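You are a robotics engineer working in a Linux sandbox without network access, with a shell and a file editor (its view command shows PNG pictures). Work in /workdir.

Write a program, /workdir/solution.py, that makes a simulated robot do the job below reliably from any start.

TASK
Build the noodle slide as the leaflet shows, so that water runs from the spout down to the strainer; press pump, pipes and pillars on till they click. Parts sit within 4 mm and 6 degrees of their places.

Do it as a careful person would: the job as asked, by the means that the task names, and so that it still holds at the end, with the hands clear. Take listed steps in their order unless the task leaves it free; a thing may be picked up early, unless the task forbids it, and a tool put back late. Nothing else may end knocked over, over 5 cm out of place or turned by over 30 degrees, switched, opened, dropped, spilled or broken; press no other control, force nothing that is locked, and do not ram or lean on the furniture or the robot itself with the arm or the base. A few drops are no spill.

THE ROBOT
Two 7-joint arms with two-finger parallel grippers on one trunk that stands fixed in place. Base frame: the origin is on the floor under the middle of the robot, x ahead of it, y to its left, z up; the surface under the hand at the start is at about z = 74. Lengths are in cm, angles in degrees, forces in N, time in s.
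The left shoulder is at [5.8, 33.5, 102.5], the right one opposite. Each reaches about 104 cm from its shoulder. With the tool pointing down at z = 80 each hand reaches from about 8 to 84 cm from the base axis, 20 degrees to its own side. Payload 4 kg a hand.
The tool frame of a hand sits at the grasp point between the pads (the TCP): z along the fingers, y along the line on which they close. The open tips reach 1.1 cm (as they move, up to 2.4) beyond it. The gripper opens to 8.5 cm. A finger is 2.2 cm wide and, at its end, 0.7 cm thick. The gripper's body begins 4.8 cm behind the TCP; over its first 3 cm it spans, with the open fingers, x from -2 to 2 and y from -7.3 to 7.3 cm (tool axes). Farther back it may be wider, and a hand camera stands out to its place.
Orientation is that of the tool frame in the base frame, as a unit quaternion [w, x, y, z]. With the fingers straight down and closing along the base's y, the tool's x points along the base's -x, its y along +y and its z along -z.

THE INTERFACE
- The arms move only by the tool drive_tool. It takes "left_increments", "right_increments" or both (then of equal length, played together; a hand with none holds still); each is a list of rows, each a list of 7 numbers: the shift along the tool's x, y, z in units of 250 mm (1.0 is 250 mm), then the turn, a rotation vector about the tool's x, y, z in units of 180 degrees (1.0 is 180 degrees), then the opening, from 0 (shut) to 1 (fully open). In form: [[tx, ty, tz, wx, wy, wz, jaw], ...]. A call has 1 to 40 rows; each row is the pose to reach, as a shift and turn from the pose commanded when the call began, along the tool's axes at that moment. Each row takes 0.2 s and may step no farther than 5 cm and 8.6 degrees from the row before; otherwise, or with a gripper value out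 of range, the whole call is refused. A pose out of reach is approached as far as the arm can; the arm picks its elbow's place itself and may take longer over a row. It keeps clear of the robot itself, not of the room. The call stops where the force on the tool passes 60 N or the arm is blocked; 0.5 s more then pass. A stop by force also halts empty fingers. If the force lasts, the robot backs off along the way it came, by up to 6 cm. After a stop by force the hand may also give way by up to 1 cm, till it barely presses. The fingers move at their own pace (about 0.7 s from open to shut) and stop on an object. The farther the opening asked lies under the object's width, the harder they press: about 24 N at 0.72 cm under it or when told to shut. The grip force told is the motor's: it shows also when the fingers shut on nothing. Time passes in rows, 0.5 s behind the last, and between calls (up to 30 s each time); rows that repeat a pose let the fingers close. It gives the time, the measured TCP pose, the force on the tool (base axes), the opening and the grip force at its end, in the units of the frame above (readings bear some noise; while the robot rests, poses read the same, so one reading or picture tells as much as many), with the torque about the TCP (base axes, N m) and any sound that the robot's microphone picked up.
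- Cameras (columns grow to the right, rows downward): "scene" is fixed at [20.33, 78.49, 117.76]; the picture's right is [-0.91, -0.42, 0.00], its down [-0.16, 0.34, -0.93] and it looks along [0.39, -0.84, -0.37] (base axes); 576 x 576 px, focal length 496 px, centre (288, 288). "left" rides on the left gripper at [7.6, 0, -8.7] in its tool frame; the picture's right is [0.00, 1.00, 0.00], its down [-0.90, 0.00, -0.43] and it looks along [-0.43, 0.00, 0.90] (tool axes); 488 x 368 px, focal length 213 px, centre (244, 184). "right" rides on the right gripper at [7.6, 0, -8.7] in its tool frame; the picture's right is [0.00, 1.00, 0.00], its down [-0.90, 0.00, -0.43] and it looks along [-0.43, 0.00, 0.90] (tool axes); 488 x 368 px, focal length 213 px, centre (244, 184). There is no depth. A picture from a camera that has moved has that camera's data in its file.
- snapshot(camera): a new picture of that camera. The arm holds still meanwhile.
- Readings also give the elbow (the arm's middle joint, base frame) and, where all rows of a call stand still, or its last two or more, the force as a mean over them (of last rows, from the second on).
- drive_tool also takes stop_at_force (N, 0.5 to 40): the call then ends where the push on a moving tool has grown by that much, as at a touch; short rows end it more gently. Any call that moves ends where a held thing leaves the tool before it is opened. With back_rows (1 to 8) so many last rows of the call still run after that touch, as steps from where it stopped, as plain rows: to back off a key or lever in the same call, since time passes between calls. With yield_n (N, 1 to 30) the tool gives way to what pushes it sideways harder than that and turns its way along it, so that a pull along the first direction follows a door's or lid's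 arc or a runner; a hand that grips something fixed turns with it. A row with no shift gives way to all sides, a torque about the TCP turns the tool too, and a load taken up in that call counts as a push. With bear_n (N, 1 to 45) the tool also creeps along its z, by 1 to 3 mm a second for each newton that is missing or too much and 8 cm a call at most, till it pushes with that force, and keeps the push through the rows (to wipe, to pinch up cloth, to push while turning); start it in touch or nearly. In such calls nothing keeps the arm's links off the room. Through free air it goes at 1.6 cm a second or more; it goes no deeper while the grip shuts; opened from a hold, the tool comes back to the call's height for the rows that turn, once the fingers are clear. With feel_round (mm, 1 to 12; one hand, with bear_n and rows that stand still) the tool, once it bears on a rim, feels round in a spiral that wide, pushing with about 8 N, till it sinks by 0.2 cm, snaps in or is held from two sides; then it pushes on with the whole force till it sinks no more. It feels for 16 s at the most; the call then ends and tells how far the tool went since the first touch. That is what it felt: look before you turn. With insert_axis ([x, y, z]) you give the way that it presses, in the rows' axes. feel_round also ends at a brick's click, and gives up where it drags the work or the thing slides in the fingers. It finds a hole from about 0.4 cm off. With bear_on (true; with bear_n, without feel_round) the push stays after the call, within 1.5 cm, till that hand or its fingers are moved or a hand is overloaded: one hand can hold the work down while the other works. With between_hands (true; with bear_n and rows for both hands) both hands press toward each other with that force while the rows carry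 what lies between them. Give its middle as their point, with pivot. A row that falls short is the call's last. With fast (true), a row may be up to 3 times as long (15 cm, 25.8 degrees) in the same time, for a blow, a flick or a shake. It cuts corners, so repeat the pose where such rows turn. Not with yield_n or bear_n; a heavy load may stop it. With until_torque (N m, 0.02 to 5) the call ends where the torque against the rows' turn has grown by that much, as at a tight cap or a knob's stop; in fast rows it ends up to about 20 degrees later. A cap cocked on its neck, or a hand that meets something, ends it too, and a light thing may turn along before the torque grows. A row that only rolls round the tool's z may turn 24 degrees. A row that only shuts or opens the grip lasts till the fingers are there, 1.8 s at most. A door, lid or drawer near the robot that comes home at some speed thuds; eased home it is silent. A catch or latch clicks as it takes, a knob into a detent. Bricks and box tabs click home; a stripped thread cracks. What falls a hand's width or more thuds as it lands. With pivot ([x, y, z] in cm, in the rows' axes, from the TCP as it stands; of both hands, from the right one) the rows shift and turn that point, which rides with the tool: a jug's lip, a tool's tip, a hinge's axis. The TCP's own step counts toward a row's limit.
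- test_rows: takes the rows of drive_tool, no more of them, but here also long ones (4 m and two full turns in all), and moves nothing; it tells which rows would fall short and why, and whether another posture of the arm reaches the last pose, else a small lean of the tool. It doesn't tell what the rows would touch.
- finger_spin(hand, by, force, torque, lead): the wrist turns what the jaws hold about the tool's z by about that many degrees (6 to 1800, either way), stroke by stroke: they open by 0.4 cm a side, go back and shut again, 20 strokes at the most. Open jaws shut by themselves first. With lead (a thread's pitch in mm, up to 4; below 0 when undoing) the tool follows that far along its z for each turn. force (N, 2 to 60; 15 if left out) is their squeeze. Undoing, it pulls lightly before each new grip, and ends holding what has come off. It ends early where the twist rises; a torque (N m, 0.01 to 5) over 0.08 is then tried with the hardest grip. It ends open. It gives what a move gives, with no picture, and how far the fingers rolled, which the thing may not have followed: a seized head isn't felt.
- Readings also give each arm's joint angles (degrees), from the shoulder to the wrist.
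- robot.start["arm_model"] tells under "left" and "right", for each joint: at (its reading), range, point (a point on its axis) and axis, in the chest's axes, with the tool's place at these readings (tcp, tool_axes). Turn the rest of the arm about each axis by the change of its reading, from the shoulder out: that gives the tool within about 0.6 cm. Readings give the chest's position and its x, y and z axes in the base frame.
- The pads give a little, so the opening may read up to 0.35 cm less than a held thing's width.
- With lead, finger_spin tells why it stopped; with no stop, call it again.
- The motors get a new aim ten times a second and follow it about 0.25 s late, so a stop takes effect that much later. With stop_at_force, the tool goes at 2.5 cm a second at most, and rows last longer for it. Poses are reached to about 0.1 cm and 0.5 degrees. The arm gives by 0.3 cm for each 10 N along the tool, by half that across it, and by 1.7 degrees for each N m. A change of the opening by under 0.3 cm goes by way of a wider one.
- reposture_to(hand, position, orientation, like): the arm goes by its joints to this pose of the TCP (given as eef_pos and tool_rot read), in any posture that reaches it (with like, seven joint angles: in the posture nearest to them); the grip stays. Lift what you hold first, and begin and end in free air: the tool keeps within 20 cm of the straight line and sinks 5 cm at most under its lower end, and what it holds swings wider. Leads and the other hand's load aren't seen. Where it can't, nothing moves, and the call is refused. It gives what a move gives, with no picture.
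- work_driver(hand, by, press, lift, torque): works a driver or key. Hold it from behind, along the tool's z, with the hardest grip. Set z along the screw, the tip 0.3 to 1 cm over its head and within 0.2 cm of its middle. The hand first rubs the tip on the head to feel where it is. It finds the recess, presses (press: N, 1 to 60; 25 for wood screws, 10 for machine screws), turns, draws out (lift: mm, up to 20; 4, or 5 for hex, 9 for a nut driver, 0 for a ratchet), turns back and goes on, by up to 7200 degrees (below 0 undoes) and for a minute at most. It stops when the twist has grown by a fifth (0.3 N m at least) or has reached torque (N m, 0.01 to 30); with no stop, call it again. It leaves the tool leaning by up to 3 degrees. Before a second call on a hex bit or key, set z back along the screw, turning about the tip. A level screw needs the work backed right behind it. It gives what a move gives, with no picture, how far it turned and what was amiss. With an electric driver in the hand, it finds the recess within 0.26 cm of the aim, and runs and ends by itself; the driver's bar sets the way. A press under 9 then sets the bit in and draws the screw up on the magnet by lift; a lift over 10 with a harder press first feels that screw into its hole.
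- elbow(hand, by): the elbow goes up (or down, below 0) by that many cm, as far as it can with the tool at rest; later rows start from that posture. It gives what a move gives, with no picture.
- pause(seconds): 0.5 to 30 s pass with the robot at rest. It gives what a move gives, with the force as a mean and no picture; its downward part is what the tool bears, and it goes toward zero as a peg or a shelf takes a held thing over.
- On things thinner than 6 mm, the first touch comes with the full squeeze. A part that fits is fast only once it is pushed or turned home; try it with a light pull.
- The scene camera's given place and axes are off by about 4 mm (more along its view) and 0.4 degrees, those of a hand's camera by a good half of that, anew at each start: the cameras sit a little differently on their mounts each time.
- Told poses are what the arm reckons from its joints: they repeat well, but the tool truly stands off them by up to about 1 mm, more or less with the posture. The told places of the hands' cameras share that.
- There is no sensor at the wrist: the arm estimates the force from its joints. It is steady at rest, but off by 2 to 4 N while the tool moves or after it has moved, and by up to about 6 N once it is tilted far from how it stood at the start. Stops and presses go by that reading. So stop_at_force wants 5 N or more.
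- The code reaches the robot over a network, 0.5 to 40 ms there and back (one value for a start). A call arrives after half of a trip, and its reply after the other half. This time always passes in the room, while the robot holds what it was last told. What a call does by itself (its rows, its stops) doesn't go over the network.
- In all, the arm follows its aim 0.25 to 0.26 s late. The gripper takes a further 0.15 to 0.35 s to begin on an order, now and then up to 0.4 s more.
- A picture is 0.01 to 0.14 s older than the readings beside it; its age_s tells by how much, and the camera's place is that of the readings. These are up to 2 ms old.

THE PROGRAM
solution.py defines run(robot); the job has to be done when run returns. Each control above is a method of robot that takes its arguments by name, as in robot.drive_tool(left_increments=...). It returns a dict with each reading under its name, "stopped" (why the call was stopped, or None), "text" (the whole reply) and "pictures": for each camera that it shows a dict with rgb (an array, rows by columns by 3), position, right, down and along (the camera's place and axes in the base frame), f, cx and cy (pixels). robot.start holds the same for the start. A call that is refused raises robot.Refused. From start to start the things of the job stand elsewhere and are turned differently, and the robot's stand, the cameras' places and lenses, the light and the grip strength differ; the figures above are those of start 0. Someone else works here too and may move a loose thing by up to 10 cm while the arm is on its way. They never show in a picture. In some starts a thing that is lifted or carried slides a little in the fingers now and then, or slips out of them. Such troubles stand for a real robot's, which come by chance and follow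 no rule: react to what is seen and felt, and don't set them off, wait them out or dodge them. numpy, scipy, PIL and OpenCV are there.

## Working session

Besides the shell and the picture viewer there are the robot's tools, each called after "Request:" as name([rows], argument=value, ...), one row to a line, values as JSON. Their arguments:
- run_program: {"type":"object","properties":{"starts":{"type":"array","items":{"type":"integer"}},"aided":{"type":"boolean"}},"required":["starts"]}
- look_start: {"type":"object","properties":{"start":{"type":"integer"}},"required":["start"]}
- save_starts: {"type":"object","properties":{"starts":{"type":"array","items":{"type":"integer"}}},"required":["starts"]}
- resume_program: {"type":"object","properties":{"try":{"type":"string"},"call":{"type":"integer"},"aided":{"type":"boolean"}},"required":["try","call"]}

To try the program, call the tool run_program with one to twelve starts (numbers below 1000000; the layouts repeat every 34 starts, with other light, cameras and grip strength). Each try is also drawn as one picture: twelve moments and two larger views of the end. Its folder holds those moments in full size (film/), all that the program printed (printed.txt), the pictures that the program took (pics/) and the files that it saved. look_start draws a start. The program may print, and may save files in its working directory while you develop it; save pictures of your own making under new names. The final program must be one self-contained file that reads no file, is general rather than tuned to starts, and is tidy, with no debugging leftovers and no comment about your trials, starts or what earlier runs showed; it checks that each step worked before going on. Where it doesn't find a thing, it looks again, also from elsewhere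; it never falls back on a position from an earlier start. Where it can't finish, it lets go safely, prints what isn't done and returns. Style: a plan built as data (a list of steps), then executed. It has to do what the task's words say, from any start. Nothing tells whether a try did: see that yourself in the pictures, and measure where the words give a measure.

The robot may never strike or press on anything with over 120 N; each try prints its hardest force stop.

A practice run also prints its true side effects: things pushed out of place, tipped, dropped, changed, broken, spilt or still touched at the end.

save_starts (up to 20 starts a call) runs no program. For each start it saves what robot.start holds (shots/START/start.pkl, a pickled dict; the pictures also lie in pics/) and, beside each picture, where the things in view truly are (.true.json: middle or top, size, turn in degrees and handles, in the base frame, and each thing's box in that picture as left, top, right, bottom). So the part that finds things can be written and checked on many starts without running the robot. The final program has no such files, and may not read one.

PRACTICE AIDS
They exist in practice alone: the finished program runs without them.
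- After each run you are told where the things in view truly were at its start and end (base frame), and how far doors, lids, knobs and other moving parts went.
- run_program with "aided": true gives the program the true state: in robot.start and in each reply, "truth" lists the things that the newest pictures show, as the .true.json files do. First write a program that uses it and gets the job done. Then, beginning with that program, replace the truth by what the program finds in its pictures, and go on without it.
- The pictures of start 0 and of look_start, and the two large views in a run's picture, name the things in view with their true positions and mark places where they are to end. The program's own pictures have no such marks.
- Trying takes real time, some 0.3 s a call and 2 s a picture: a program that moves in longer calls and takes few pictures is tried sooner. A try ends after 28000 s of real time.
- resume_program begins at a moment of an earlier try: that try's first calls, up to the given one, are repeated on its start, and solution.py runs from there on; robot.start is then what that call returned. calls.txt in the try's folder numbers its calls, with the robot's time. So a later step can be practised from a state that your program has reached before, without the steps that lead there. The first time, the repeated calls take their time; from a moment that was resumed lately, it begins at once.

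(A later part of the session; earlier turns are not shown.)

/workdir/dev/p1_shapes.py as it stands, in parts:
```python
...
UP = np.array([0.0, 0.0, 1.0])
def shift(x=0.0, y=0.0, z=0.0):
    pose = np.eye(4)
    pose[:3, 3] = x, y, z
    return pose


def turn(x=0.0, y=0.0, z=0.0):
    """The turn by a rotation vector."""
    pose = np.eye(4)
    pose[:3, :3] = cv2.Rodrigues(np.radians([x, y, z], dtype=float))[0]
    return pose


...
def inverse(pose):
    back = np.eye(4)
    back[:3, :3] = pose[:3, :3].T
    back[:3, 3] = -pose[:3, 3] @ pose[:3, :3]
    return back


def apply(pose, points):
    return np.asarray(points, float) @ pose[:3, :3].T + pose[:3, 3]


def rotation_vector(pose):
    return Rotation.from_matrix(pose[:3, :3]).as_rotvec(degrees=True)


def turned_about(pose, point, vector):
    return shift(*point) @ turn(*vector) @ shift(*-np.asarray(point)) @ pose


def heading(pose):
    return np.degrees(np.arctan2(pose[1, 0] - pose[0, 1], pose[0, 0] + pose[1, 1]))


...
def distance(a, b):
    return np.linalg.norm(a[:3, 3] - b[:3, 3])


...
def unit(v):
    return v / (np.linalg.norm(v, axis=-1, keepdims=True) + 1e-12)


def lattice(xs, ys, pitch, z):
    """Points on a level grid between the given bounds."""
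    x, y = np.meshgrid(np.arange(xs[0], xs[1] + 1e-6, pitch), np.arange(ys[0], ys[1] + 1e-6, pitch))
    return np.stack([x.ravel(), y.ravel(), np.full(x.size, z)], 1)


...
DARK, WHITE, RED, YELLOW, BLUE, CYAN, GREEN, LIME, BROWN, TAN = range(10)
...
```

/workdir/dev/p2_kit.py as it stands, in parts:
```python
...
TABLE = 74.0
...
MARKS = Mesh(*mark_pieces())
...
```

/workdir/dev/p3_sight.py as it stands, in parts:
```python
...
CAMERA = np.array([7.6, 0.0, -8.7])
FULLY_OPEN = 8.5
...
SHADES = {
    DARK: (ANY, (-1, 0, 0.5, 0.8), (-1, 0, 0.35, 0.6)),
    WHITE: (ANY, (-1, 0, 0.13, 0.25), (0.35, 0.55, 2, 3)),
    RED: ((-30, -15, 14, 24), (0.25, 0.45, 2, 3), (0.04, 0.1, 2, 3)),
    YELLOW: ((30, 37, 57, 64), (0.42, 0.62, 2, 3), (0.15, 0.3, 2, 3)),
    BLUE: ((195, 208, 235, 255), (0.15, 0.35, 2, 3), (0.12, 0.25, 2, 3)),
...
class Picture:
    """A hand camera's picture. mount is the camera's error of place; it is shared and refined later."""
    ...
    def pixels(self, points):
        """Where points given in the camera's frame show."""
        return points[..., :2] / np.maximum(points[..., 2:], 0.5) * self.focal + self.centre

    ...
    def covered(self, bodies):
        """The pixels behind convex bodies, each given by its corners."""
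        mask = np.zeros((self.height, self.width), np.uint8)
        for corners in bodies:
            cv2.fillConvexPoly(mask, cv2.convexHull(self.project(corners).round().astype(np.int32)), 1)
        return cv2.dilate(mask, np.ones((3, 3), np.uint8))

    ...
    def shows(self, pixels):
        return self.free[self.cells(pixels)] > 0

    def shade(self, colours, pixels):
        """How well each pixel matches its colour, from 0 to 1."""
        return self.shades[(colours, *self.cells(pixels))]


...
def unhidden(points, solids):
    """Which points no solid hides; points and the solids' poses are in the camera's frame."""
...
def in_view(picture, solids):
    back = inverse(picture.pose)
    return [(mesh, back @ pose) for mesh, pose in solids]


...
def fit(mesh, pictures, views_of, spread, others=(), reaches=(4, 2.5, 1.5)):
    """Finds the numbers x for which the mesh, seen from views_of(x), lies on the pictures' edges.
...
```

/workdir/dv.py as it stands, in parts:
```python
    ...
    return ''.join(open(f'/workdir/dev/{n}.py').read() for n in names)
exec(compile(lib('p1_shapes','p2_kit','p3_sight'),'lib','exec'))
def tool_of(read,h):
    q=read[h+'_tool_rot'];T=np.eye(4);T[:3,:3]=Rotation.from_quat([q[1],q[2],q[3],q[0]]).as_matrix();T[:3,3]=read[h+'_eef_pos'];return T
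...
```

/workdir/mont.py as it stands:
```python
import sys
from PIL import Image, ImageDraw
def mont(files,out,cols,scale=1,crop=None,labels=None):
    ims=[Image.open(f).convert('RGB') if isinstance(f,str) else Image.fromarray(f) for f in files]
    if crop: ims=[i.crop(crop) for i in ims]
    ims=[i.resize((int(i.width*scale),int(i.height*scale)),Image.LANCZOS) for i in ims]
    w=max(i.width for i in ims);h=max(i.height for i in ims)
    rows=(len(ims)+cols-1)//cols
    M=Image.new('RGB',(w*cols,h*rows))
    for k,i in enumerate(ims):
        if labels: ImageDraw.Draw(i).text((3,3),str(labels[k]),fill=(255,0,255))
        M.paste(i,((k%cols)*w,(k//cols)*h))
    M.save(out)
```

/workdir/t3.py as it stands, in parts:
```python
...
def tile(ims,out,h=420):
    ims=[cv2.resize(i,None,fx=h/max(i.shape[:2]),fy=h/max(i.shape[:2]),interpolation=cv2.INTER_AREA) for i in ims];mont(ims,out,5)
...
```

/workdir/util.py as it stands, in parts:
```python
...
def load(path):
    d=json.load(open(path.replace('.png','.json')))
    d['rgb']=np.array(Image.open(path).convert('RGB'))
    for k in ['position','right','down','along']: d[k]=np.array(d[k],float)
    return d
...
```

```bash
cd /workdir; cat > dev/p4_search.py <<'E'


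# ---------------------------------------------------------------- finding meshes by their colours

def colour_scores(mesh, pictures, maps, poses, count):
    """For each pose: how well the pixels under count points of the mesh match their colours."""
    faces = mesh.cloud_faces[:count]
    points, normals = np.float32(mesh.cloud[:count]), np.float32(mesh.normals[faces])
    colours = mesh.colours[faces]
    worth = np.float32(np.select([colours == DARK, colours == TAN], [0.1, 0.3], 1.0))
    scores, weights = np.zeros(len(poses)), np.full(len(poses), 0.3)
    for picture, (shades, free) in zip(pictures, maps):
        for first in range(0, len(poses), 4000):
            batch = slice(first, first + 4000)
            views = np.float32(inverse(picture.pose) @ poses[batch])
            turns = views[:, :3, :3].transpose(0, 2, 1)
            eyes = -(turns @ views[:, :3, 3:])[..., 0]
            facing = np.maximum(eyes @ normals.T - np.sum(points * normals, 1), 0) * worth
            cells = picture.cells(picture.pixels(points @ turns + views[:, None, :3, 3]))
            facing *= free[cells] / (facing.sum(1, keepdims=True) + 1e-6)
            scores[batch] += np.sum(facing * shades[(colours, *cells)], 1)
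            weights[batch] += facing.sum(1)
    return scores / weights


def contrast_maps(picture, mesh, point, others):
    """The shades less their surroundings' at the mesh's scale, and the pixels that nothing else explains."""
    blur = 1 + 2 * int(2.2 * np.median(mesh.high - mesh.low) * picture.focal
                       / max(np.linalg.norm(point - picture.pose[:3, 3]), 10) / 2)
    taken = picture.covered([apply(pose, other.vertices) for other, pose in others
                             if other.radius < 12 and apply(inverse(picture.pose) @ pose, other.vertices)[:, 2].min() > 1])
    shades = picture.shades.copy()
    for colour in np.unique(mesh.colours):
        shades[colour] -= 0.6 * cv2.blur(shades[colour] * (1 - taken), (blur, blur))
    return shades, np.float32(picture.free * (1 - taken))


def proposals(mesh, pictures, poses, vary, others, count):
    """The best distinct poses by colour. vary(pose, x) moves a pose by three numbers, 1 being one grid step."""
    maps = [contrast_maps(picture, mesh, poses[:, :3, 3].mean(0), others) for picture in pictures]
    poses = poses[np.argsort(-colour_scores(mesh, pictures, maps, poses, 60))[:800]]
    poses = poses[np.argsort(-colour_scores(mesh, pictures, maps, poses, 300))]
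    random = np.random.default_rng(0)
    found = []
    while len(poses) and len(found) < count:
        best = poses[0]
        poses = poses[np.linalg.norm((poses - best)[:, :3] @ (*mesh.middle, 1), axis=1) > 2.5]
        for size in (0.6, 0.3, 0.15):
            near = np.array([best] + [vary(best, x) for x in random.normal(0, size, (50, 3))])
            best = near[colour_scores(mesh, pictures, maps, near, 300).argmax()]
        found.append(best)
    return found


def cover(mesh, pose, pictures, others):
    """How well the mesh's visible surface has its colours, and how many whole views of it that rests on."""
    points, faces = mesh.cloud[:400], mesh.cloud_faces[:400]
    colours = mesh.colours[faces]
    matched, shown, views = np.zeros(len(SHADES)), np.zeros(len(SHADES)), 0.0
    for picture in pictures:
        view = inverse(picture.pose) @ pose
        seen = apply(view, points)
        facing = np.maximum(-np.sum(unit(seen) * (mesh.normals[faces] @ view[:3, :3].T), 1), 0)
        facing[facing > 0] *= unhidden(seen[facing > 0], [(mesh, view)])
        weights = facing / (facing.sum() + 1e-6) * picture.shows(picture.pixels(seen))
        weights[weights > 0] *= unhidden(seen[weights > 0], in_view(picture, others))
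        matched += np.bincount(colours, weights * picture.shade(colours, picture.pixels(seen)), len(SHADES))
        shown += np.bincount(colours, weights, len(SHADES))
        views += weights.sum()
    worth = np.sqrt(shown) * (np.arange(len(SHADES)) != DARK) + 1e-9
    return np.exp(np.average(np.log(0.05 + 0.95 * matched / (shown + 1e-9)), weights=worth)), views


def slid(pose, x):
    """The pose moved over the table: along x, along y and round the upright."""
    return shift(x[0], x[1]) @ turned_about(pose, pose[:3, 3], (0, 0, x[2]))


def fit_on_table(mesh, pose, pictures, others, reaches=(4, 2.5, 1.5), spread=(0.6, 0.6, 10)):
    backs = [inverse(picture.pose) for picture in pictures]
    x, support = fit(mesh, pictures, lambda x: backs @ slid(pose, x), spread, others, reaches)
    return slid(pose, x), support


def placings(rest, places, yaws):
    """The pose rest, turned by each yaw, at each place."""
    poses = np.tile([turn(z=yaw) @ rest for yaw in yaws], (len(places), 1, 1, 1))
    poses[..., :3, 3] += places[:, None]
    return poses.reshape(-1, 4, 4)
E
cat > dev/p5_arm.py <<'E'


# ---------------------------------------------------------------- an arm

HAND_LENGTH, UPPER_ARM, FOREARM = 30.95, 42.08, 31.43
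LONGEST_STRETCH = 72.0
DOWN = turn(y=180)


class Setback(Exception):
    """A step didn't go as planned."""


def between(a, b, pitch=4.6, angle=8.0):
    """Evenly spaced poses from just after a to b."""
    vector = rotation_vector(inverse(a) @ b)
    count = int(max(distance(a, b) / pitch, np.linalg.norm(vector) / angle)) + 1
    return [shift(*(b - a)[:3, 3] * k / count) @ a @ turn(*vector * k / count) for k in range(1, count + 1)]


class Arm:
    def __init__(self, robot, name):
        self.robot, self.name = robot, name
        self.side = 1 if name == "left" else -1
        self.shoulder = np.array([5.8, 33.5 * self.side, 102.5])
        self.reading = robot.start
        self.opening = FULLY_OPEN
        self.heard = ""
        self.mount = np.zeros(6)
        self.first_picture = Picture(robot.start["pictures"][name], self.tool, self.width, self.mount)

    def read(self, what):
        return np.array(self.reading[f"{self.name}_{what}"], float)

    @property
    def tool(self):
        pose = shift(*self.read("eef_pos"))
        pose[:3, :3] = Rotation.from_quat(np.roll(self.read("tool_rot"), -1)).as_matrix()
        return pose

    @property
    def width(self):
        return float(np.clip(self.read("grip_width"), 0, FULLY_OPEN))

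    def look(self):
        self.reading = self.robot.snapshot(camera=self.name)
        return Picture(self.reading["pictures"][self.name], self.tool, self.width, self.mount, self.first_picture.gains)

    def posture(self, pose):
        """With the elbow up: the stretch from shoulder to wrist, the wrist's bend and its roll."""
        way = pose[:3, 3] - HAND_LENGTH * pose[:3, 2] - self.shoulder
        stretch, way = np.linalg.norm(way), unit(way)
        along = (UPPER_ARM ** 2 - FOREARM ** 2 + stretch ** 2) / (2 * stretch)
        rise = np.sqrt(max(UPPER_ARM ** 2 - along ** 2, 0)) * unit(UP - way[2] * way)
        x, y, z = unit((stretch - along) * way - rise) @ pose[:3, :3]
        return stretch, np.degrees(np.arccos(z)), -np.degrees(np.arctan2(y, x))

    def leaned(self, pose):
        """The pose, leaned about the TCP as far as the arm's length asks."""
        axis = unit(np.cross(pose[:3, 2], pose[:3, 3] - self.shoulder))
        for angle in np.arange(0, 45, 0.5):
            trial = turned_about(pose, pose[:3, 3], axis * angle)
            if np.linalg.norm(trial[:3, 3] - HAND_LENGTH * trial[:3, 2] - self.shoulder) <= LONGEST_STRETCH:
                break
        return trial

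    def swing(self, a, b):
        """Poses from a to b, turning the way round that the wrist's roll allows."""
        short = heading(b @ inverse(a))
        ways = []
        for yaw in (short, short - np.copysign(360, short)):
            tilt = rotation_vector(inverse(a) @ turn(z=-yaw) @ b)
            count = int(max(distance(a, b) / 4.4, np.hypot(yaw, np.linalg.norm(tilt)) / 7.5)) + 1
            poses = [shift(*(b - a)[:3, 3] * k) @ turned_about(a, a[:3, 3], (0, 0, yaw * k)) @ turn(*tilt * k)
                     for k in np.linspace(0, 1, count + 1)]
            rolls = [self.read("joint angles")[6] * self.side] + [self.posture(pose)[2] for pose in poses]
            ways.append((abs(np.unwrap(rolls, period=360)[-1]), poses[1:]))
        return [self.leaned(pose) for pose in min(ways, key=lambda way: way[0])[1]]

    def drive(self, poses, **options):
        """Moves the tool through the poses. Returns why it stopped early, or None."""
        while poses:
            start, rows = self.tool, []
            steps = between(start, poses[0]) + poses[1:]
            poses = steps[:1] + [pose for a, b in zip(steps, steps[1:]) for pose in between(a, b)]
            while poses and len(rows) < 40 and not (rows and np.linalg.norm(rows[-1][3:6]) > 0.9):
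                step = inverse(start) @ poses.pop(0)
                rows.append([*(step[:3, 3] / 25).tolist(), *(rotation_vector(step) / 180).tolist(), self.opening / FULLY_OPEN])
            self.reading = self.robot.drive_tool(**{f"{self.name}_increments": rows}, **options)
            self.heard += str(self.reading.get("heard") or "")
            if self.reading["stopped"]:
                return str(self.reading["stopped"])
        return None

    def move(self, poses):
        """A move through free air, which has to arrive."""
        stopped = self.drive(list(poses))
        if stopped:
            raise Setback(f"the {self.name} hand stopped: {stopped}")
        if distance(self.tool, poses[-1]) > 1.5 or np.linalg.norm(rotation_vector(inverse(self.tool) @ poses[-1])) > 5:
            raise Setback(f"the {self.name} hand fell short of its aim")

    def set_fingers(self, opening):
        self.opening = float(opening)
        self.drive([self.tool] * 3)


def camera_pose(target, yaw, slant, gap):
    """The tool pose from which the camera, gap away, has the target in clear view.

    The tool closes along y turned by yaw. With no slant the target lies straight below the camera.
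    """
    pose = turn(z=yaw) @ turn(y=15 - slant) @ DOWN
    ray = apply(turn(z=yaw) @ turn(y=-slant), -UP)
    return shift(*target - gap * ray - apply(pose, CAMERA)) @ pose
E
cat > dev/rec.py <<'E'


import pickle, time, traceback
class Recorder:
    def __init__(s, robot):
        s._r = robot; s.start = robot.start; s.Refused = robot.Refused; s.log = [('start', {}, s._pack(robot.start))]
    def _pack(s, rep):
        rep = dict(rep)
        if rep.get('pictures'):
            rep['pictures'] = {c: {**p, 'rgb': cv2.imencode('.png', np.asarray(p['rgb']))[1].tobytes()} for c, p in rep['pictures'].items()}
        return rep
    def __getattr__(s, name):
        def call(**kw):
            rep = getattr(s._r, name)(**kw); s.log.append((name, kw, s._pack(rep))); return rep
        return call
_run = run
def run(robot):
    global REC
    REC = Recorder(robot)
    try: _run(REC)
    finally: pickle.dump(REC.log, open('rec.pkl', 'wb'))
E
cat > dev/e5.py <<'E'

def run(robot):
    arms=[Arm(robot,'left'),Arm(robot,'right')]
    def goto(a,T): a.move(a.swing(a.tool,T))
    def park(a): goto(a,shift(32,48*a.side,108)@turn(z=180)@turn(y=-10)@DOWN)
    for a in arms: goto(a,shift(0,0,109-a.tool[2,3])@a.tool)
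    pics=[]
    park(arms[1])
    for a in arms:
        far=36 if a.side>0 else -44
        for x,y in ((44,far),(68,far),(66,10*a.side),(44,12*a.side)):
            goto(a,shift(x,y,108)@turn(z=180)@turn(y=30)@DOWN);pics.append(a.look())
        if a.side>0:
            poses=placings(np.eye(4),lattice((44,74),(-20,16),1.0,TABLE),np.arange(-20,21,5))
            B=proposals(MARKS,pics,poses,lambda p,x:slid(p,x*(1,1,5)),[],1)[0]
            B,s=fit_on_table(MARKS,B,pics,[]);print('basin',B[:2,3],heading(B),s)
        for yaw,slant in ((180,5),(180-a.side*100,-10),(180+a.side*40,20)):
            T=camera_pose(B[:3,3],yaw,slant,30);print(a.name,T[:3,3].round(1),np.round(a.posture(T)))
            goto(a,a.leaned(T));a.look();print(a.read('joint angles'))
        goto(a,a.leaned(shift(0,0,8)@a.tool))
        park(a)
E
cat dev/p1_shapes.py dev/p2_kit.py dev/p3_sight.py dev/p4_search.py dev/p5_arm.py dev/e5.py dev/rec.py > solution.py
sed -i "s/lib('p1_shapes','p2_kit','p3_sight')/lib('p1_shapes','p2_kit','p3_sight','p4_search','p5_arm')/" dv.py
python - <<'E'
from dv import *
for i in range(20):
    s=pickle.load(open(f'shots/{i}/start.pkl','rb'));t=time.time()
    pics=[Picture(s['pictures'][h],tool_of(s,h),s[h+'_grip_width'],np.zeros(6)) for h in ('left','right')]
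    t1=time.time()
    poses=placings(np.eye(4),lattice((44,74),(-20,16),1.0,TABLE),np.arange(-20,21,5))
    B=proposals(MARKS,pics,poses,lambda p,x:slid(p,x*(1,1,5)),[],1)[0];t2=time.time()
    B,su=fit_on_table(MARKS,B,pics,[]);print(i,B[:2,3].round(1),round(heading(B),1),round(su,2),np.round(cover(MARKS,B,pics,[]),2),np.round([t1-t,t2-t1,time.time()-t2],2))
class R: start=s
for n in('left','right'):
  a=Arm(R,n)
  for yaw,slant in ((180,5),(180-a.side*100,-10),(180+a.side*40,20)):
    T=camera_pose(B[:3,3],yaw,slant,30);print(a.name,T[:3,3].round(1),np.round(a.posture(T)),apply(T,CAMERA).round(1))
E
```

```text
0 [56.2 -2.7] 0.1 0.46 [0.84 1.77] [0.09 0.08 0.01]
1 [56.7 -8. ] 0.1 0.64 [0.92 1.89] [0.05 0.07 0.01]
2 [51.7  1.9] 0.0 0.59 [0.92 1.45] [0.05 0.07 0.01]
3 [51.3  1.7] 0.1 0.56 [0.91 2.  ] [0.05 0.07 0.01]
4 [61.6 -3. ] 0.1 0.65 [0.9  1.78] [0.05 0.07 0.01]
5 [56.5 -3.1] 0.1 0.57 [0.86 1.91] [0.05 0.07 0.01]
6 [51.6 -8.3] -0.0 0.45 [0.85 1.83] [0.05 0.07 0.01]
7 [61.8 -7.7] -2.3 0.27 [0.81 1.9 ] [0.05 0.07 0.01]
8 [56.6 -8.3] 0.0 0.47 [0.91 2.  ] [0.05 0.07 0.01]
9 [56.7  7.1] -0.1 0.48 [0.9 2. ] [0.05 0.07 0.01]
10 [51.1 -3. ] 0.1 0.38 [0.91 2.  ] [0.05 0.07 0.01]
11 [51.4  7.3] 0.1 0.63 [0.91 2.  ] [0.05 0.07 0.01]
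12 [51.5 -7.8] 0.3 0.51 [0.92 1.45] [0.05 0.06 0.01]
13 [51.5  7.3] 0.0 0.66 [0.95 1.95] [0.05 0.07 0.01]
14 [56.5 -8.2] -0.2 0.36 [0.86 1.79] [0.05 0.06 0.01]
15 [66.5  2.1] 0.2 0.56 [0.87 1.65] [0.05 0.06 0.01]
16 [61.5 -3.3] -1.6 0.32 [0.85 1.72] [0.05 0.06 0.01]
17 [56.6  7.1] -0.1 0.55 [0.81 1.82] [0.05 0.06 0.01]
18 [ 61.5 -12.7] -0.0 0.58 [0.86 1.92] [0.05 0.07 0.01]
19 [51.5 -2.9] -0.2 0.55 [0.9 2. ] [0.05 0.07 0.01]
left [48.1 -2.9 94. ] [ 56.  59. -48.] [ 54.1  -2.9 103.9]
left [52.9  5.3 92.4] [55. 59. 98.] [ 52.4   2.2 103.5]
left [53.  -1.7 94.2] [ 64.  77. -73.] [ 59.3   3.6 102.2]
right [48.1 -2.9 94. ] [53. 54. 44.] [ 54.1  -2.9 103.9]
right [ 52.9 -11.2  92.4] [  53.   61. -104.] [ 52.4  -8.1 103.5]
right [53.  -4.2 94.2] [61. 73. 68.] [ 59.3  -9.5 102.2]
```

Request:
run_program(starts=[1,2,4,7,9,10,12,15,16,18], aided=true)

```text
start 1: the program crashed; ended at 15 s after 7 calls; force stops 0; side effects: none; picture: runs/008_start1/film.png
truly, at the start (base frame, cm): green chute middle [45.4, 21.8, 76.4], turned -93.0 degrees; green chute middle [54.5, 23.8, 76.4], turned 91.0 degrees; green chute middle [62.3, 19.3, 76.4], turned -96.0 degrees; green chute middle [75.7, 27.9, 76.4], turned -70.0 degrees; blue filter sleeve middle [36.9, -9.0, 75.4], turned 127.0 degrees; water spout middle [38.3, 16.4, 75.6], turned 89.0 degrees; noodle strainer middle [47.9, -30.7, 76.0], turned 113.0 degrees; red relish pot middle [39.7, -42.8, 76.0], turned 46.0 degrees; red relish pot middle [51.0, -57.2, 76.0], turned 80.0 degrees; red pillar middle [65.2, -28.1, 82.4], turned 50.0 degrees; yellow pillar middle [68.3, -47.4, 80.4], turned -90.0 degrees; blue pillar middle [47.3, -44.7, 78.4], turned -12.0 degrees; white pillar middle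 [72.5, -41.8, 76.4], turned -108.0 degrees; little white pump middle [36.2, -34.6, 76.4], turned 134.0 degrees; long green pipe middle [57.5, -42.9, 79.9], turned -58.0 degrees; short brown pipe middle [64.6, -53.5, 78.3], turned 122.0 degrees
truly, at the end (base frame, cm): green chute middle [45.4, 21.8, 76.4], turned -93.0 degrees; green chute middle [54.5, 23.8, 76.4], turned 91.0 degrees; green chute middle [62.3, 19.3, 76.4], turned -96.0 degrees; green chute middle [75.7, 27.9, 76.4], turned -70.0 degrees; blue filter sleeve middle [36.9, -9.0, 75.4], turned 127.0 degrees; water spout middle [38.3, 16.4, 75.6], turned 89.0 degrees; noodle strainer middle [47.9, -30.7, 76.0], turned 113.0 degrees; red relish pot middle [39.7, -42.8, 76.0], turned 46.0 degrees; red relish pot middle [51.0, -57.2, 76.0], turned 80.0 degrees; red pillar middle [65.2, -28.1, 82.4], turned 50.0 degrees; yellow pillar middle [68.3, -47.4, 80.4], turned -90.0 degrees; blue pillar middle [47.3, -44.7, 78.4], turned -12.0 degrees; white pillar middle [72.5, -41.8, 76.4], turned -108.0 degrees; little white pump middle [36.2, -34.6, 76.4], turned 134.0 degrees; long green pipe middle [57.5, -42.9, 79.9], turned -58.0 degrees; short brown pipe middle [64.6, -53.5, 78.3], turned 122.0 degrees
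Traceback (most recent call last):
  File "solution.py", line 693, in run
    try: _run(REC)
         ~~~~^^^^^
  File "solution.py", line 664, in run
    goto(a,shift(x,y,108)@turn(z=180)@turn(y=30)@DOWN);pics.append(a.look())
                                                                   ~~~~~~^^
  File "solution.py", line 584, in look
    return Picture(self.reading["pictures"][self.name], self.tool, self.width, self.mount, self.first_picture.gains)
                                                        ^^^^^^^^^
  File "solution.py", line 574, in tool
    pose = shift(*self.read("eef_pos"))
                  ~~~~~~~~~^^^^^^^^^^^
  File "solution.py", line 570, in read
    return np.array(self.reading[f"{self.name}_{what}"], float)
                    ~~~~~~~~~~~~^^^^^^^^^^^^^^^^^^^^^^^
KeyError: 'left_eef_pos'

start 2: the program crashed; ended at 25 s after 9 calls; force stops 0; side effects: none; picture: runs/008_start2/film.png
truly, at the start (base frame, cm): green chute middle [37.2, 39.9, 76.4], turned 118.0 degrees; green chute middle [48.6, 30.4, 76.4], turned 90.0 degrees; green chute middle [55.7, 40.8, 76.4], turned 87.0 degrees; green chute middle [64.0, 28.6, 76.4], turned 91.0 degrees; blue filter sleeve middle [38.3, -46.6, 75.4], turned -27.0 degrees; water spout middle [30.0, 13.8, 75.6], turned -137.0 degrees; noodle strainer middle [56.3, -40.3, 76.0], turned -175.0 degrees; red relish pot middle [40.4, -25.5, 76.0], turned 28.0 degrees; red relish pot middle [37.4, -35.0, 76.0], turned -84.0 degrees; red pillar middle [73.3, -17.9, 82.4], turned -4.0 degrees; yellow pillar middle [54.5, -24.1, 80.4], turned -17.0 degrees; blue pillar middle [67.2, -33.7, 78.4], turned -129.0 degrees; white pillar middle [81.1, -24.0, 76.4], turned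 -61.0 degrees; little white pump middle [33.1, -21.7, 76.4], turned -26.0 degrees; long green pipe middle [50.4, -30.1, 79.9], turned -101.0 degrees; short brown pipe middle [62.7, -19.3, 78.3], turned 86.0 degrees
truly, at the end (base frame, cm): green chute middle [37.2, 39.9, 76.4], turned 118.0 degrees; green chute middle [48.6, 30.4, 76.4], turned 90.0 degrees; green chute middle [55.7, 40.8, 76.4], turned 87.0 degrees; green chute middle [64.0, 28.6, 76.4], turned 91.0 degrees; blue filter sleeve middle [38.3, -46.6, 75.4], turned -27.0 degrees; water spout middle [30.0, 13.8, 75.6], turned -137.0 degrees; noodle strainer middle [56.3, -40.3, 76.0], turned -175.0 degrees; red relish pot middle [40.4, -25.5, 76.0], turned 28.0 degrees; red relish pot middle [37.4, -35.0, 76.0], turned -84.0 degrees; red pillar middle [73.3, -17.9, 82.4], turned -4.0 degrees; yellow pillar middle [54.5, -24.1, 80.4], turned -17.0 degrees; blue pillar middle [67.2, -33.7, 78.4], turned -129.0 degrees; white pillar middle [81.1, -24.0, 76.4], turned -61.0 degrees; little white pump middle [33.1, -21.7, 76.4], turned -26.0 degrees; long green pipe middle [50.4, -30.1, 79.9], turned -101.0 degrees; short brown pipe middle [62.7, -19.3, 78.3], turned 86.0 degrees
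Traceback (most recent call last):
  File "solution.py", line 693, in run
    try: _run(REC)
         ~~~~^^^^^
  File "solution.py", line 664, in run
    goto(a,shift(x,y,108)@turn(z=180)@turn(y=30)@DOWN);pics.append(a.look())
                                                                   ~~~~~~^^
  File "solution.py", line 584, in look
    return Picture(self.reading["pictures"][self.name], self.tool, self.width, self.mount, self.first_picture.gains)
                                                        ^^^^^^^^^
  File "solution.py", line 574, in tool
    pose = shift(*self.read("eef_pos"))
                  ~~~~~~~~~^^^^^^^^^^^
  File "solution.py", line 570, in read
    return np.array(self.reading[f"{self.name}_{what}"], float)
                    ~~~~~~~~~~~~^^^^^^^^^^^^^^^^^^^^^^^
KeyError: 'left_eef_pos'

start 4: the program crashed; ended at 14 s after 7 calls; force stops 0; side effects: none; picture: runs/008_start4/film.png
truly, at the start (base frame, cm): green chute middle [51.7, 22.8, 76.4], turned -85.0 degrees; green chute middle [58.6, 25.4, 76.4], turned 90.0 degrees; green chute middle [65.9, 27.9, 76.4], turned 89.0 degrees; green chute middle [81.6, 20.9, 76.4], turned -10.0 degrees; blue filter sleeve middle [43.1, -40.7, 75.4], turned -161.0 degrees; water spout middle [44.6, 18.1, 75.6], turned 103.0 degrees; noodle strainer middle [50.9, -25.3, 76.0], turned -67.0 degrees; red relish pot middle [83.3, -37.5, 76.0], turned 7.0 degrees; red relish pot middle [52.1, -51.6, 76.0], turned 138.0 degrees; red pillar middle [65.6, -31.1, 82.4], turned -70.0 degrees; yellow pillar middle [66.8, -24.3, 80.4], turned -160.0 degrees; blue pillar middle [67.6, -47.7, 78.4], turned -33.0 degrees; white pillar middle [53.1, -38.2, 76.4], turned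 162.0 degrees; little white pump middle [73.1, -31.4, 76.4], turned -160.0 degrees; long green pipe middle [69.0, -39.8, 79.9], turned -85.0 degrees; short brown pipe middle [63.6, -39.5, 78.3], turned 118.0 degrees
truly, at the end (base frame, cm): green chute middle [51.7, 22.8, 76.4], turned -85.0 degrees; green chute middle [58.6, 25.4, 76.4], turned 90.0 degrees; green chute middle [65.9, 27.9, 76.4], turned 89.0 degrees; green chute middle [81.6, 20.9, 76.4], turned -10.0 degrees; blue filter sleeve middle [43.1, -40.7, 75.4], turned -161.0 degrees; water spout middle [44.6, 18.1, 75.6], turned 103.0 degrees; noodle strainer middle [50.9, -25.3, 76.0], turned -67.0 degrees; red relish pot middle [83.3, -37.5, 76.0], turned 7.0 degrees; red relish pot middle [52.1, -51.6, 76.0], turned 138.0 degrees; red pillar middle [65.6, -31.1, 82.4], turned -70.0 degrees; yellow pillar middle [66.8, -24.3, 80.4], turned -160.0 degrees; blue pillar middle [67.6, -47.7, 78.4], turned -33.0 degrees; white pillar middle [53.1, -38.2, 76.4], turned 162.0 degrees; little white pump middle [73.1, -31.4, 76.4], turned -160.0 degrees; long green pipe middle [69.0, -39.8, 79.9], turned -85.0 degrees; short brown pipe middle [63.6, -39.5, 78.3], turned 118.0 degrees
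Traceback (most recent call last):
  File "solution.py", line 693, in run
    try: _run(REC)
         ~~~~^^^^^
  File "solution.py", line 664, in run
    goto(a,shift(x,y,108)@turn(z=180)@turn(y=30)@DOWN);pics.append(a.look())
                                                                   ~~~~~~^^
  File "solution.py", line 584, in look
    return Picture(self.reading["pictures"][self.name], self.tool, self.width, self.mount, self.first_picture.gains)
                                                        ^^^^^^^^^
  File "solution.py", line 574, in tool
    pose = shift(*self.read("eef_pos"))
                  ~~~~~~~~~^^^^^^^^^^^
  File "solution.py", line 570, in read
    return np.array(self.reading[f"{self.name}_{what}"], float)
                    ~~~~~~~~~~~~^^^^^^^^^^^^^^^^^^^^^^^
KeyError: 'left_eef_pos'

start 7: the program crashed; ended at 14 s after 7 calls; force stops 0; side effects: none; picture: runs/008_start7/film.png
truly, at the start (base frame, cm): green chute middle [41.9, 1.0, 76.4], turned -99.0 degrees; green chute middle [53.5, 18.9, 76.4], turned 83.0 degrees; green chute middle [62.1, 20.1, 76.4], turned -93.0 degrees; green chute middle [70.9, 20.1, 76.4], turned 77.0 degrees; blue filter sleeve middle [69.1, -38.6, 75.4], turned -51.0 degrees; water spout middle [45.0, 28.4, 75.6], turned 68.0 degrees; noodle strainer middle [48.3, -54.6, 76.0], turned 11.0 degrees; red relish pot middle [76.5, -40.1, 76.0], turned -6.0 degrees; red relish pot middle [44.3, -27.5, 76.0], turned 169.0 degrees; red pillar middle [86.3, -42.6, 82.4], turned -33.0 degrees; yellow pillar middle [46.1, -34.6, 80.4], turned 99.0 degrees; blue pillar middle [80.9, -23.4, 78.4], turned -72.0 degrees; white pillar middle [58.1, -33.1, 76.4], turned 117.0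 degrees; little white pump middle [41.4, -41.8, 76.4], turned -97.0 degrees; long green pipe middle [60.9, -47.0, 79.9], turned -93.0 degrees; short brown pipe middle [74.0, -52.4, 78.3], turned 153.0 degrees
truly, at the end (base frame, cm): green chute middle [41.9, 1.0, 76.4], turned -99.0 degrees; green chute middle [53.5, 18.9, 76.4], turned 83.0 degrees; green chute middle [62.1, 20.1, 76.4], turned -93.0 degrees; green chute middle [70.9, 20.1, 76.4], turned 77.0 degrees; blue filter sleeve middle [69.1, -38.6, 75.4], turned -51.0 degrees; water spout middle [45.0, 28.4, 75.6], turned 68.0 degrees; red relish pot middle [76.5, -40.1, 76.0], turned -6.0 degrees; red relish pot middle [44.3, -27.5, 76.0], turned 169.0 degrees; red pillar middle [86.3, -42.6, 82.4], turned -33.0 degrees; yellow pillar middle [46.1, -34.6, 80.4], turned 99.0 degrees; blue pillar middle [80.9, -23.4, 78.4], turned -72.0 degrees; little white pump middle [41.4, -41.8, 76.4], turned -97.0 degrees; long green pipe middle [60.9, -47.0, 79.9], turned -93.0 degrees; short brown pipe middle [74.0, -52.4, 78.3], turned 153.0 degrees
Traceback (most recent call last):
  File "solution.py", line 693, in run
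    try: _run(REC)
         ~~~~^^^^^
  File "solution.py", line 664, in run
    goto(a,shift(x,y,108)@turn(z=180)@turn(y=30)@DOWN);pics.append(a.look())
                                                                   ~~~~~~^^
  File "solution.py", line 584, in look
    return Picture(self.reading["pictures"][self.name], self.tool, self.width, self.mount, self.first_picture.gains)
                                                        ^^^^^^^^^
  File "solution.py", line 574, in tool
    pose = shift(*self.read("eef_pos"))
                  ~~~~~~~~~^^^^^^^^^^^
  File "solution.py", line 570, in read
    return np.array(self.reading[f"{self.name}_{what}"], float)
                    ~~~~~~~~~~~~^^^^^^^^^^^^^^^^^^^^^^^
KeyError: 'left_eef_pos'

start 9: the program crashed; ended at 14 s after 7 calls; force stops 0; side effects: none; picture: runs/008_start9/film.png
truly, at the start (base frame, cm): green chute middle [43.7, 35.1, 76.4], turned 77.0 degrees; green chute middle [53.0, 35.5, 76.4], turned 93.0 degrees; green chute middle [61.5, 38.0, 76.4], turned -86.0 degrees; green chute middle [81.8, 40.2, 76.4], turned -10.0 degrees; blue filter sleeve middle [41.8, -40.0, 75.4], turned -136.0 degrees; water spout middle [36.8, 10.5, 75.6], turned 98.0 degrees; noodle strainer middle [51.5, -19.1, 76.0], turned -4.0 degrees; red relish pot middle [36.5, -4.7, 76.0], turned -17.0 degrees; red relish pot middle [62.1, -14.0, 76.0], turned -106.0 degrees; red pillar middle [75.0, -25.2, 82.4], turned 92.0 degrees; yellow pillar middle [52.0, -27.8, 80.4], turned -26.0 degrees; blue pillar middle [72.2, -15.5, 78.4], turned -26.0 degrees; white pillar middle [79.5, -17.3, 76.4], turned 61.0 degrees; little white pump middle [41.9, -30.8, 76.4], turned -104.0 degrees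; long green pipe middle [60.9, -21.5, 79.9], turned -123.0 degrees; short brown pipe middle [62.5, -31.5, 78.3], turned 124.0 degrees
truly, at the end (base frame, cm): green chute middle [43.7, 35.1, 76.4], turned 77.0 degrees; green chute middle [53.0, 35.5, 76.4], turned 93.0 degrees; green chute middle [61.5, 38.0, 76.4], turned -86.0 degrees; green chute middle [81.8, 40.2, 76.4], turned -10.0 degrees; blue filter sleeve middle [41.8, -40.0, 75.4], turned -136.0 degrees; water spout middle [36.8, 10.5, 75.6], turned 98.0 degrees; noodle strainer middle [51.5, -19.1, 76.0], turned -4.0 degrees; red relish pot middle [36.5, -4.7, 76.0], turned -17.0 degrees; red relish pot middle [62.1, -14.0, 76.0], turned -106.0 degrees; red pillar middle [75.0, -25.2, 82.4], turned 92.0 degrees; yellow pillar middle [52.0, -27.8, 80.4], turned -26.0 degrees; blue pillar middle [72.2, -15.5, 78.4], turned -26.0 degrees; white pillar middle [79.5, -17.3, 76.4], turned 61.0 degrees; little white pump middle [41.9, -30.8, 76.4], turned -104.0 degrees; long green pipe middle [60.9, -21.5, 79.9], turned -123.0 degrees; short brown pipe middle [62.5, -31.5, 78.3], turned 124.0 degrees
Traceback (most recent call last):
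  File "solution.py", line 693, in run
    try: _run(REC)
         ~~~~^^^^^
  File "solution.py", line 664, in run
    goto(a,shift(x,y,108)@turn(z=180)@turn(y=30)@DOWN);pics.append(a.look())
                                                                   ~~~~~~^^
  File "solution.py", line 584, in look
    return Picture(self.reading["pictures"][self.name], self.tool, self.width, self.mount, self.first_picture.gains)
                                                        ^^^^^^^^^
  File "solution.py", line 574, in tool
    pose = shift(*self.read("eef_pos"))
                  ~~~~~~~~~^^^^^^^^^^^
  File "solution.py", line 570, in read
    return np.array(self.reading[f"{self.name}_{what}"], float)
                    ~~~~~~~~~~~~^^^^^^^^^^^^^^^^^^^^^^^
KeyError: 'left_eef_pos'

start 10: the program crashed; ended at 15 s after 7 calls; force stops 0; side effects: none; picture: runs/008_start10/film.png
truly, at the start (base frame, cm): green chute middle [39.1, 34.7, 76.4], turned 113.0 degrees; green chute middle [49.8, 26.0, 76.4], turned 90.0 degrees; green chute middle [57.2, 28.2, 76.4], turned -84.0 degrees; green chute middle [71.8, 34.3, 76.4], turned -30.0 degrees; blue filter sleeve middle [37.3, -46.7, 75.4], turned -114.0 degrees; water spout middle [30.9, 1.0, 75.6], turned 157.0 degrees; noodle strainer middle [48.7, -24.1, 76.0], turned 166.0 degrees; red relish pot middle [58.2, -49.9, 76.0], turned -157.0 degrees; red relish pot middle [37.1, -38.4, 76.0], turned -49.0 degrees; red pillar middle [62.4, -30.1, 82.4], turned -60.0 degrees; yellow pillar middle [52.3, -32.6, 80.4], turned 18.0 degrees; blue pillar middle [33.1, -26.9, 78.4], turned -53.0 degrees; white pillar middle [70.7, -34.6, 76.4], turned -7.0 degrees; little white pump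 middle [31.9, -7.3, 76.4], turned -101.0 degrees; long green pipe middle [63.1, -39.1, 79.9], turned -122.0 degrees; short brown pipe middle [75.9, -39.1, 78.3], turned 15.0 degrees
truly, at the end (base frame, cm): green chute middle [39.1, 34.7, 76.4], turned 113.0 degrees; green chute middle [49.8, 26.0, 76.4], turned 90.0 degrees; green chute middle [57.2, 28.2, 76.4], turned -84.0 degrees; green chute middle [71.8, 34.3, 76.4], turned -30.0 degrees; blue filter sleeve middle [37.3, -46.7, 75.4], turned -114.0 degrees; water spout middle [30.9, 1.0, 75.6], turned 157.0 degrees; noodle strainer middle [48.7, -24.1, 76.0], turned 166.0 degrees; red relish pot middle [58.2, -49.9, 76.0], turned -157.0 degrees; red relish pot middle [37.1, -38.4, 76.0], turned -49.0 degrees; red pillar middle [62.4, -30.1, 82.4], turned -60.0 degrees; yellow pillar middle [52.3, -32.6, 80.4], turned 18.0 degrees; blue pillar middle [33.1, -26.9, 78.4], turned -53.0 degrees; white pillar middle [70.7, -34.6, 76.4], turned -7.0 degrees; little white pump middle [31.9, -7.3, 76.4], turned -101.0 degrees; long green pipe middle [63.1, -39.1, 79.9], turned -122.0 degrees; short brown pipe middle [75.9, -39.1, 78.3], turned 15.0 degrees
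Traceback (most recent call last):
  File "solution.py", line 693, in run
    try: _run(REC)
         ~~~~^^^^^
  File "solution.py", line 664, in run
    goto(a,shift(x,y,108)@turn(z=180)@turn(y=30)@DOWN);pics.append(a.look())
                                                                   ~~~~~~^^
  File "solution.py", line 584, in look
    return Picture(self.reading["pictures"][self.name], self.tool, self.width, self.mount, self.first_picture.gains)
                                                        ^^^^^^^^^
  File "solution.py", line 574, in tool
    pose = shift(*self.read("eef_pos"))
                  ~~~~~~~~~^^^^^^^^^^^
  File "solution.py", line 570, in read
    return np.array(self.reading[f"{self.name}_{what}"], float)
                    ~~~~~~~~~~~~^^^^^^^^^^^^^^^^^^^^^^^
KeyError: 'left_eef_pos'

start 12: the program crashed; ended at 14 s after 7 calls; force stops 0; side effects: none; picture: runs/008_start12/film.png
truly, at the start (base frame, cm): green chute middle [34.1, 30.8, 76.4], turned 100.0 degrees; green chute middle [46.3, 18.6, 76.4], turned 90.0 degrees; green chute middle [58.0, 24.4, 76.4], turned -57.0 degrees; green chute middle [75.3, 23.0, 76.4], turned 137.0 degrees; blue filter sleeve middle [38.1, -55.0, 75.4], turned -65.0 degrees; water spout middle [36.5, 15.3, 75.6], turned -126.0 degrees; noodle strainer middle [52.5, -32.6, 76.0], turned -121.0 degrees; red relish pot middle [70.3, -47.1, 76.0], turned 108.0 degrees; red relish pot middle [32.5, -17.7, 76.0], turned 173.0 degrees; red pillar middle [40.4, -46.2, 82.4], turned 115.0 degrees; yellow pillar middle [63.1, -33.4, 80.4], turned -163.0 degrees; blue pillar middle [80.8, -40.5, 78.4], turned 154.0 degrees; white pillar middle [67.3, -39.7, 76.4], turned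 -173.0 degrees; little white pump middle [33.7, -31.5, 76.4], turned -93.0 degrees; long green pipe middle [55.4, -47.0, 79.9], turned -53.0 degrees; short brown pipe middle [68.3, -27.6, 78.3], turned 16.0 degrees
truly, at the end (base frame, cm): green chute middle [34.1, 30.8, 76.4], turned 100.0 degrees; green chute middle [46.3, 18.6, 76.4], turned 90.0 degrees; green chute middle [58.0, 24.4, 76.4], turned -57.0 degrees; green chute middle [75.3, 23.0, 76.4], turned 137.0 degrees; blue filter sleeve middle [38.1, -55.0, 75.4], turned -65.0 degrees; water spout middle [36.5, 15.3, 75.6], turned -126.0 degrees; noodle strainer middle [52.5, -32.6, 76.0], turned -121.0 degrees; red relish pot middle [70.3, -47.1, 76.0], turned 108.0 degrees; red relish pot middle [32.5, -17.7, 76.0], turned 173.0 degrees; red pillar middle [40.4, -46.2, 82.4], turned 115.0 degrees; yellow pillar middle [63.1, -33.4, 80.4], turned -163.0 degrees; blue pillar middle [80.8, -40.5, 78.4], turned 154.0 degrees; white pillar middle [67.3, -39.7, 76.4], turned -173.0 degrees; little white pump middle [33.7, -31.5, 76.4], turned -93.0 degrees; long green pipe middle [55.4, -47.0, 79.9], turned -53.0 degrees; short brown pipe middle [68.3, -27.6, 78.3], turned 16.0 degrees
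Traceback (most recent call last):
  File "solution.py", line 693, in run
    try: _run(REC)
         ~~~~^^^^^
  File "solution.py", line 664, in run
    goto(a,shift(x,y,108)@turn(z=180)@turn(y=30)@DOWN);pics.append(a.look())
                                                                   ~~~~~~^^
  File "solution.py", line 584, in look
    return Picture(self.reading["pictures"][self.name], self.tool, self.width, self.mount, self.first_picture.gains)
                                                        ^^^^^^^^^
  File "solution.py", line 574, in tool
    pose = shift(*self.read("eef_pos"))
                  ~~~~~~~~~^^^^^^^^^^^
  File "solution.py", line 570, in read
    return np.array(self.reading[f"{self.name}_{what}"], float)
                    ~~~~~~~~~~~~^^^^^^^^^^^^^^^^^^^^^^^
KeyError: 'left_eef_pos'

start 15: the program crashed; ended at 14 s after 7 calls; force stops 0; side effects: none; picture: runs/008_start15/film.png
truly, at the start (base frame, cm): green chute middle [56.0, 35.4, 76.4], turned -86.0 degrees; green chute middle [63.2, 34.3, 76.4], turned 89.0 degrees; green chute middle [73.1, 28.1, 76.4], turned -80.0 degrees; green chute middle [86.1, 36.9, 76.4], turned 67.0 degrees; blue filter sleeve middle [64.6, -23.5, 75.4], turned 136.0 degrees; water spout middle [48.6, 31.5, 75.6], turned 84.0 degrees; noodle strainer middle [47.1, -10.1, 76.0], turned 4.0 degrees; red relish pot middle [68.1, -45.9, 76.0], turned 161.0 degrees; red relish pot middle [86.6, -40.0, 76.0], turned -32.0 degrees; red pillar middle [56.2, -24.0, 82.4], turned 155.0 degrees; yellow pillar middle [50.1, -22.0, 80.4], turned -157.0 degrees; blue pillar middle [68.6, -38.2, 78.4], turned -105.0 degrees; white pillar middle [75.4, -24.9, 76.4], turned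 -17.0 degrees; little white pump middle [55.9, -33.1, 76.4], turned 94.0 degrees; long green pipe middle [65.9, -31.5, 79.9], turned -69.0 degrees; short brown pipe middle [77.3, -35.1, 78.3], turned 72.0 degrees
truly, at the end (base frame, cm): green chute middle [56.0, 35.4, 76.4], turned -86.0 degrees; green chute middle [63.2, 34.3, 76.4], turned 89.0 degrees; green chute middle [73.1, 28.1, 76.4], turned -80.0 degrees; green chute middle [86.1, 36.9, 76.4], turned 67.0 degrees; blue filter sleeve middle [64.6, -23.5, 75.4], turned 136.0 degrees; water spout middle [48.6, 31.5, 75.6], turned 84.0 degrees; noodle strainer middle [47.1, -10.1, 76.0], turned 4.0 degrees; red relish pot middle [68.1, -45.9, 76.0], turned 161.0 degrees; red relish pot middle [86.6, -40.0, 76.0], turned -32.0 degrees; red pillar middle [56.2, -24.0, 82.4], turned 155.0 degrees; yellow pillar middle [50.1, -22.0, 80.4], turned -157.0 degrees; blue pillar middle [68.6, -38.2, 78.4], turned -105.0 degrees; white pillar middle [75.4, -24.9, 76.4], turned -17.0 degrees; little white pump middle [55.9, -33.1, 76.4], turned 94.0 degrees; long green pipe middle [65.9, -31.5, 79.9], turned -69.0 degrees; short brown pipe middle [77.3, -35.1, 78.3], turned 72.0 degrees
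Traceback (most recent call last):
  File "solution.py", line 693, in run
    try: _run(REC)
         ~~~~^^^^^
  File "solution.py", line 664, in run
    goto(a,shift(x,y,108)@turn(z=180)@turn(y=30)@DOWN);pics.append(a.look())
                                                                   ~~~~~~^^
  File "solution.py", line 584, in look
    return Picture(self.reading["pictures"][self.name], self.tool, self.width, self.mount, self.first_picture.gains)
                                                        ^^^^^^^^^
  File "solution.py", line 574, in tool
    pose = shift(*self.read("eef_pos"))
                  ~~~~~~~~~^^^^^^^^^^^
  File "solution.py", line 570, in read
    return np.array(self.reading[f"{self.name}_{what}"], float)
                    ~~~~~~~~~~~~^^^^^^^^^^^^^^^^^^^^^^^
KeyError: 'left_eef_pos'

start 16: the program crashed; ended at 15 s after 7 calls; force stops 0; side effects: none; picture: runs/008_start16/film.png
truly, at the start (base frame, cm): green chute middle [50.8, 25.3, 76.4], turned -80.0 degrees; green chute middle [58.6, 24.8, 76.4], turned 90.0 degrees; green chute middle [66.1, 28.2, 76.4], turned -90.0 degrees; green chute middle [79.5, 35.7, 76.4], turned 23.0 degrees; blue filter sleeve middle [85.2, -39.9, 75.4], turned -36.0 degrees; water spout middle [42.0, 21.6, 75.6], turned 100.0 degrees; noodle strainer middle [50.1, -27.8, 76.0], turned -70.0 degrees; red relish pot middle [64.9, -31.2, 76.0], turned -4.0 degrees; red relish pot middle [43.3, -39.8, 76.0], turned -125.0 degrees; red pillar middle [42.7, -47.2, 82.4], turned -72.0 degrees; yellow pillar middle [78.0, -23.3, 80.4], turned -84.0 degrees; blue pillar middle [50.6, -39.3, 78.4], turned -66.0 degrees; white pillar middle [43.0, 7.8, 76.4], turned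 14.0 degrees; little white pump middle [42.0, -14.1, 76.4], turned -9.0 degrees; long green pipe middle [67.7, -42.3, 79.9], turned -79.0 degrees; short brown pipe middle [58.3, -40.4, 78.3], turned 167.0 degrees
truly, at the end (base frame, cm): green chute middle [50.8, 25.3, 76.4], turned -80.0 degrees; green chute middle [58.6, 24.8, 76.4], turned 90.0 degrees; green chute middle [66.1, 28.2, 76.4], turned -90.0 degrees; green chute middle [79.5, 35.7, 76.4], turned 23.0 degrees; blue filter sleeve middle [85.2, -39.9, 75.4], turned -36.0 degrees; water spout middle [42.0, 21.6, 75.6], turned 100.0 degrees; noodle strainer middle [50.1, -27.8, 76.0], turned -70.0 degrees; red relish pot middle [64.9, -31.2, 76.0], turned -4.0 degrees; red relish pot middle [43.3, -39.8, 76.0], turned -125.0 degrees; red pillar middle [42.7, -47.2, 82.4], turned -72.0 degrees; yellow pillar middle [78.0, -23.3, 80.4], turned -84.0 degrees; blue pillar middle [50.6, -39.3, 78.4], turned -66.0 degrees; white pillar middle [43.0, 7.8, 76.4], turned 14.0 degrees; little white pump middle [42.0, -14.1, 76.4], turned -9.0 degrees; long green pipe middle [67.7, -42.3, 79.9], turned -79.0 degrees; short brown pipe middle [58.3, -40.4, 78.3], turned 167.0 degrees
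Traceback (most recent call last):
  File "solution.py", line 693, in run
    try: _run(REC)
         ~~~~^^^^^
  File "solution.py", line 664, in run
    goto(a,shift(x,y,108)@turn(z=180)@turn(y=30)@DOWN);pics.append(a.look())
                                                                   ~~~~~~^^
  File "solution.py", line 584, in look
    return Picture(self.reading["pictures"][self.name], self.tool, self.width, self.mount, self.first_picture.gains)
                                                        ^^^^^^^^^
  File "solution.py", line 574, in tool
    pose = shift(*self.read("eef_pos"))
                  ~~~~~~~~~^^^^^^^^^^^
  File "solution.py", line 570, in read
    return np.array(self.reading[f"{self.name}_{what}"], float)
                    ~~~~~~~~~~~~^^^^^^^^^^^^^^^^^^^^^^^
KeyError: 'left_eef_pos'

start 18: the program crashed; ended at 14 s after 7 calls; force stops 0; side effects: none; picture: runs/008_start18/film.png
truly, at the start (base frame, cm): green chute middle [48.0, 13.7, 76.4], turned -86.0 degrees; green chute middle [57.7, 14.2, 76.4], turned 96.0 degrees; green chute middle [40.5, 17.4, 76.4], turned -88.0 degrees; green chute middle [75.2, 15.9, 76.4], turned 18.0 degrees; blue filter sleeve middle [43.9, -45.2, 75.4], turned -92.0 degrees; water spout middle [42.7, -8.1, 75.6], turned 103.0 degrees; noodle strainer middle [55.9, -42.2, 76.0], turned 39.0 degrees; red relish pot middle [71.4, -59.1, 76.0], turned 21.0 degrees; red relish pot middle [46.9, -53.0, 76.0], turned -133.0 degrees; red pillar middle [59.7, -54.9, 82.4], turned 76.0 degrees; yellow pillar middle [89.6, -38.0, 80.4], turned -29.0 degrees; blue pillar middle [77.9, -44.6, 78.4], turned 99.0 degrees; white pillar middle [67.2, -41.5, 76.4], turned 52.0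 degrees; little white pump middle [45.1, -33.8, 76.4], turned -112.0 degrees; long green pipe middle [69.7, -51.1, 79.9], turned -80.0 degrees; short brown pipe middle [53.5, -60.9, 78.3], turned -151.0 degrees
truly, at the end (base frame, cm): green chute middle [48.0, 13.7, 76.4], turned -86.0 degrees; green chute middle [57.7, 14.2, 76.4], turned 96.0 degrees; green chute middle [40.5, 17.4, 76.4], turned -88.0 degrees; green chute middle [75.2, 15.9, 76.4], turned 18.0 degrees; blue filter sleeve middle [43.9, -45.2, 75.4], turned -92.0 degrees; water spout middle [42.7, -8.1, 75.6], turned 103.0 degrees; noodle strainer middle [55.9, -42.2, 76.0], turned 39.0 degrees; red relish pot middle [71.4, -59.1, 76.0], turned 21.0 degrees; red relish pot middle [46.9, -53.0, 76.0], turned -133.0 degrees; red pillar middle [59.7, -54.9, 82.4], turned 76.0 degrees; yellow pillar middle [89.6, -38.0, 80.4], turned -29.0 degrees; blue pillar middle [77.9, -44.6, 78.4], turned 99.0 degrees; white pillar middle [67.2, -41.5, 76.4], turned 52.0 degrees; little white pump middle [45.1, -33.8, 76.4], turned -112.0 degrees; long green pipe middle [69.7, -51.1, 79.9], turned -80.0 degrees; short brown pipe middle [53.5, -60.9, 78.3], turned -151.0 degrees
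Traceback (most recent call last):
  File "solution.py", line 693, in run
    try: _run(REC)
         ~~~~^^^^^
  File "solution.py", line 664, in run
    goto(a,shift(x,y,108)@turn(z=180)@turn(y=30)@DOWN);pics.append(a.look())
                                                                   ~~~~~~^^
  File "solution.py", line 584, in look
    return Picture(self.reading["pictures"][self.name], self.tool, self.width, self.mount, self.first_picture.gains)
                                                        ^^^^^^^^^
  File "solution.py", line 574, in tool
    pose = shift(*self.read("eef_pos"))
                  ~~~~~~~~~^^^^^^^^^^^
  File "solution.py", line 570, in read
    return np.array(self.reading[f"{self.name}_{what}"], float)
                    ~~~~~~~~~~~~^^^^^^^^^^^^^^^^^^^^^^^
KeyError: 'left_eef_pos'
```

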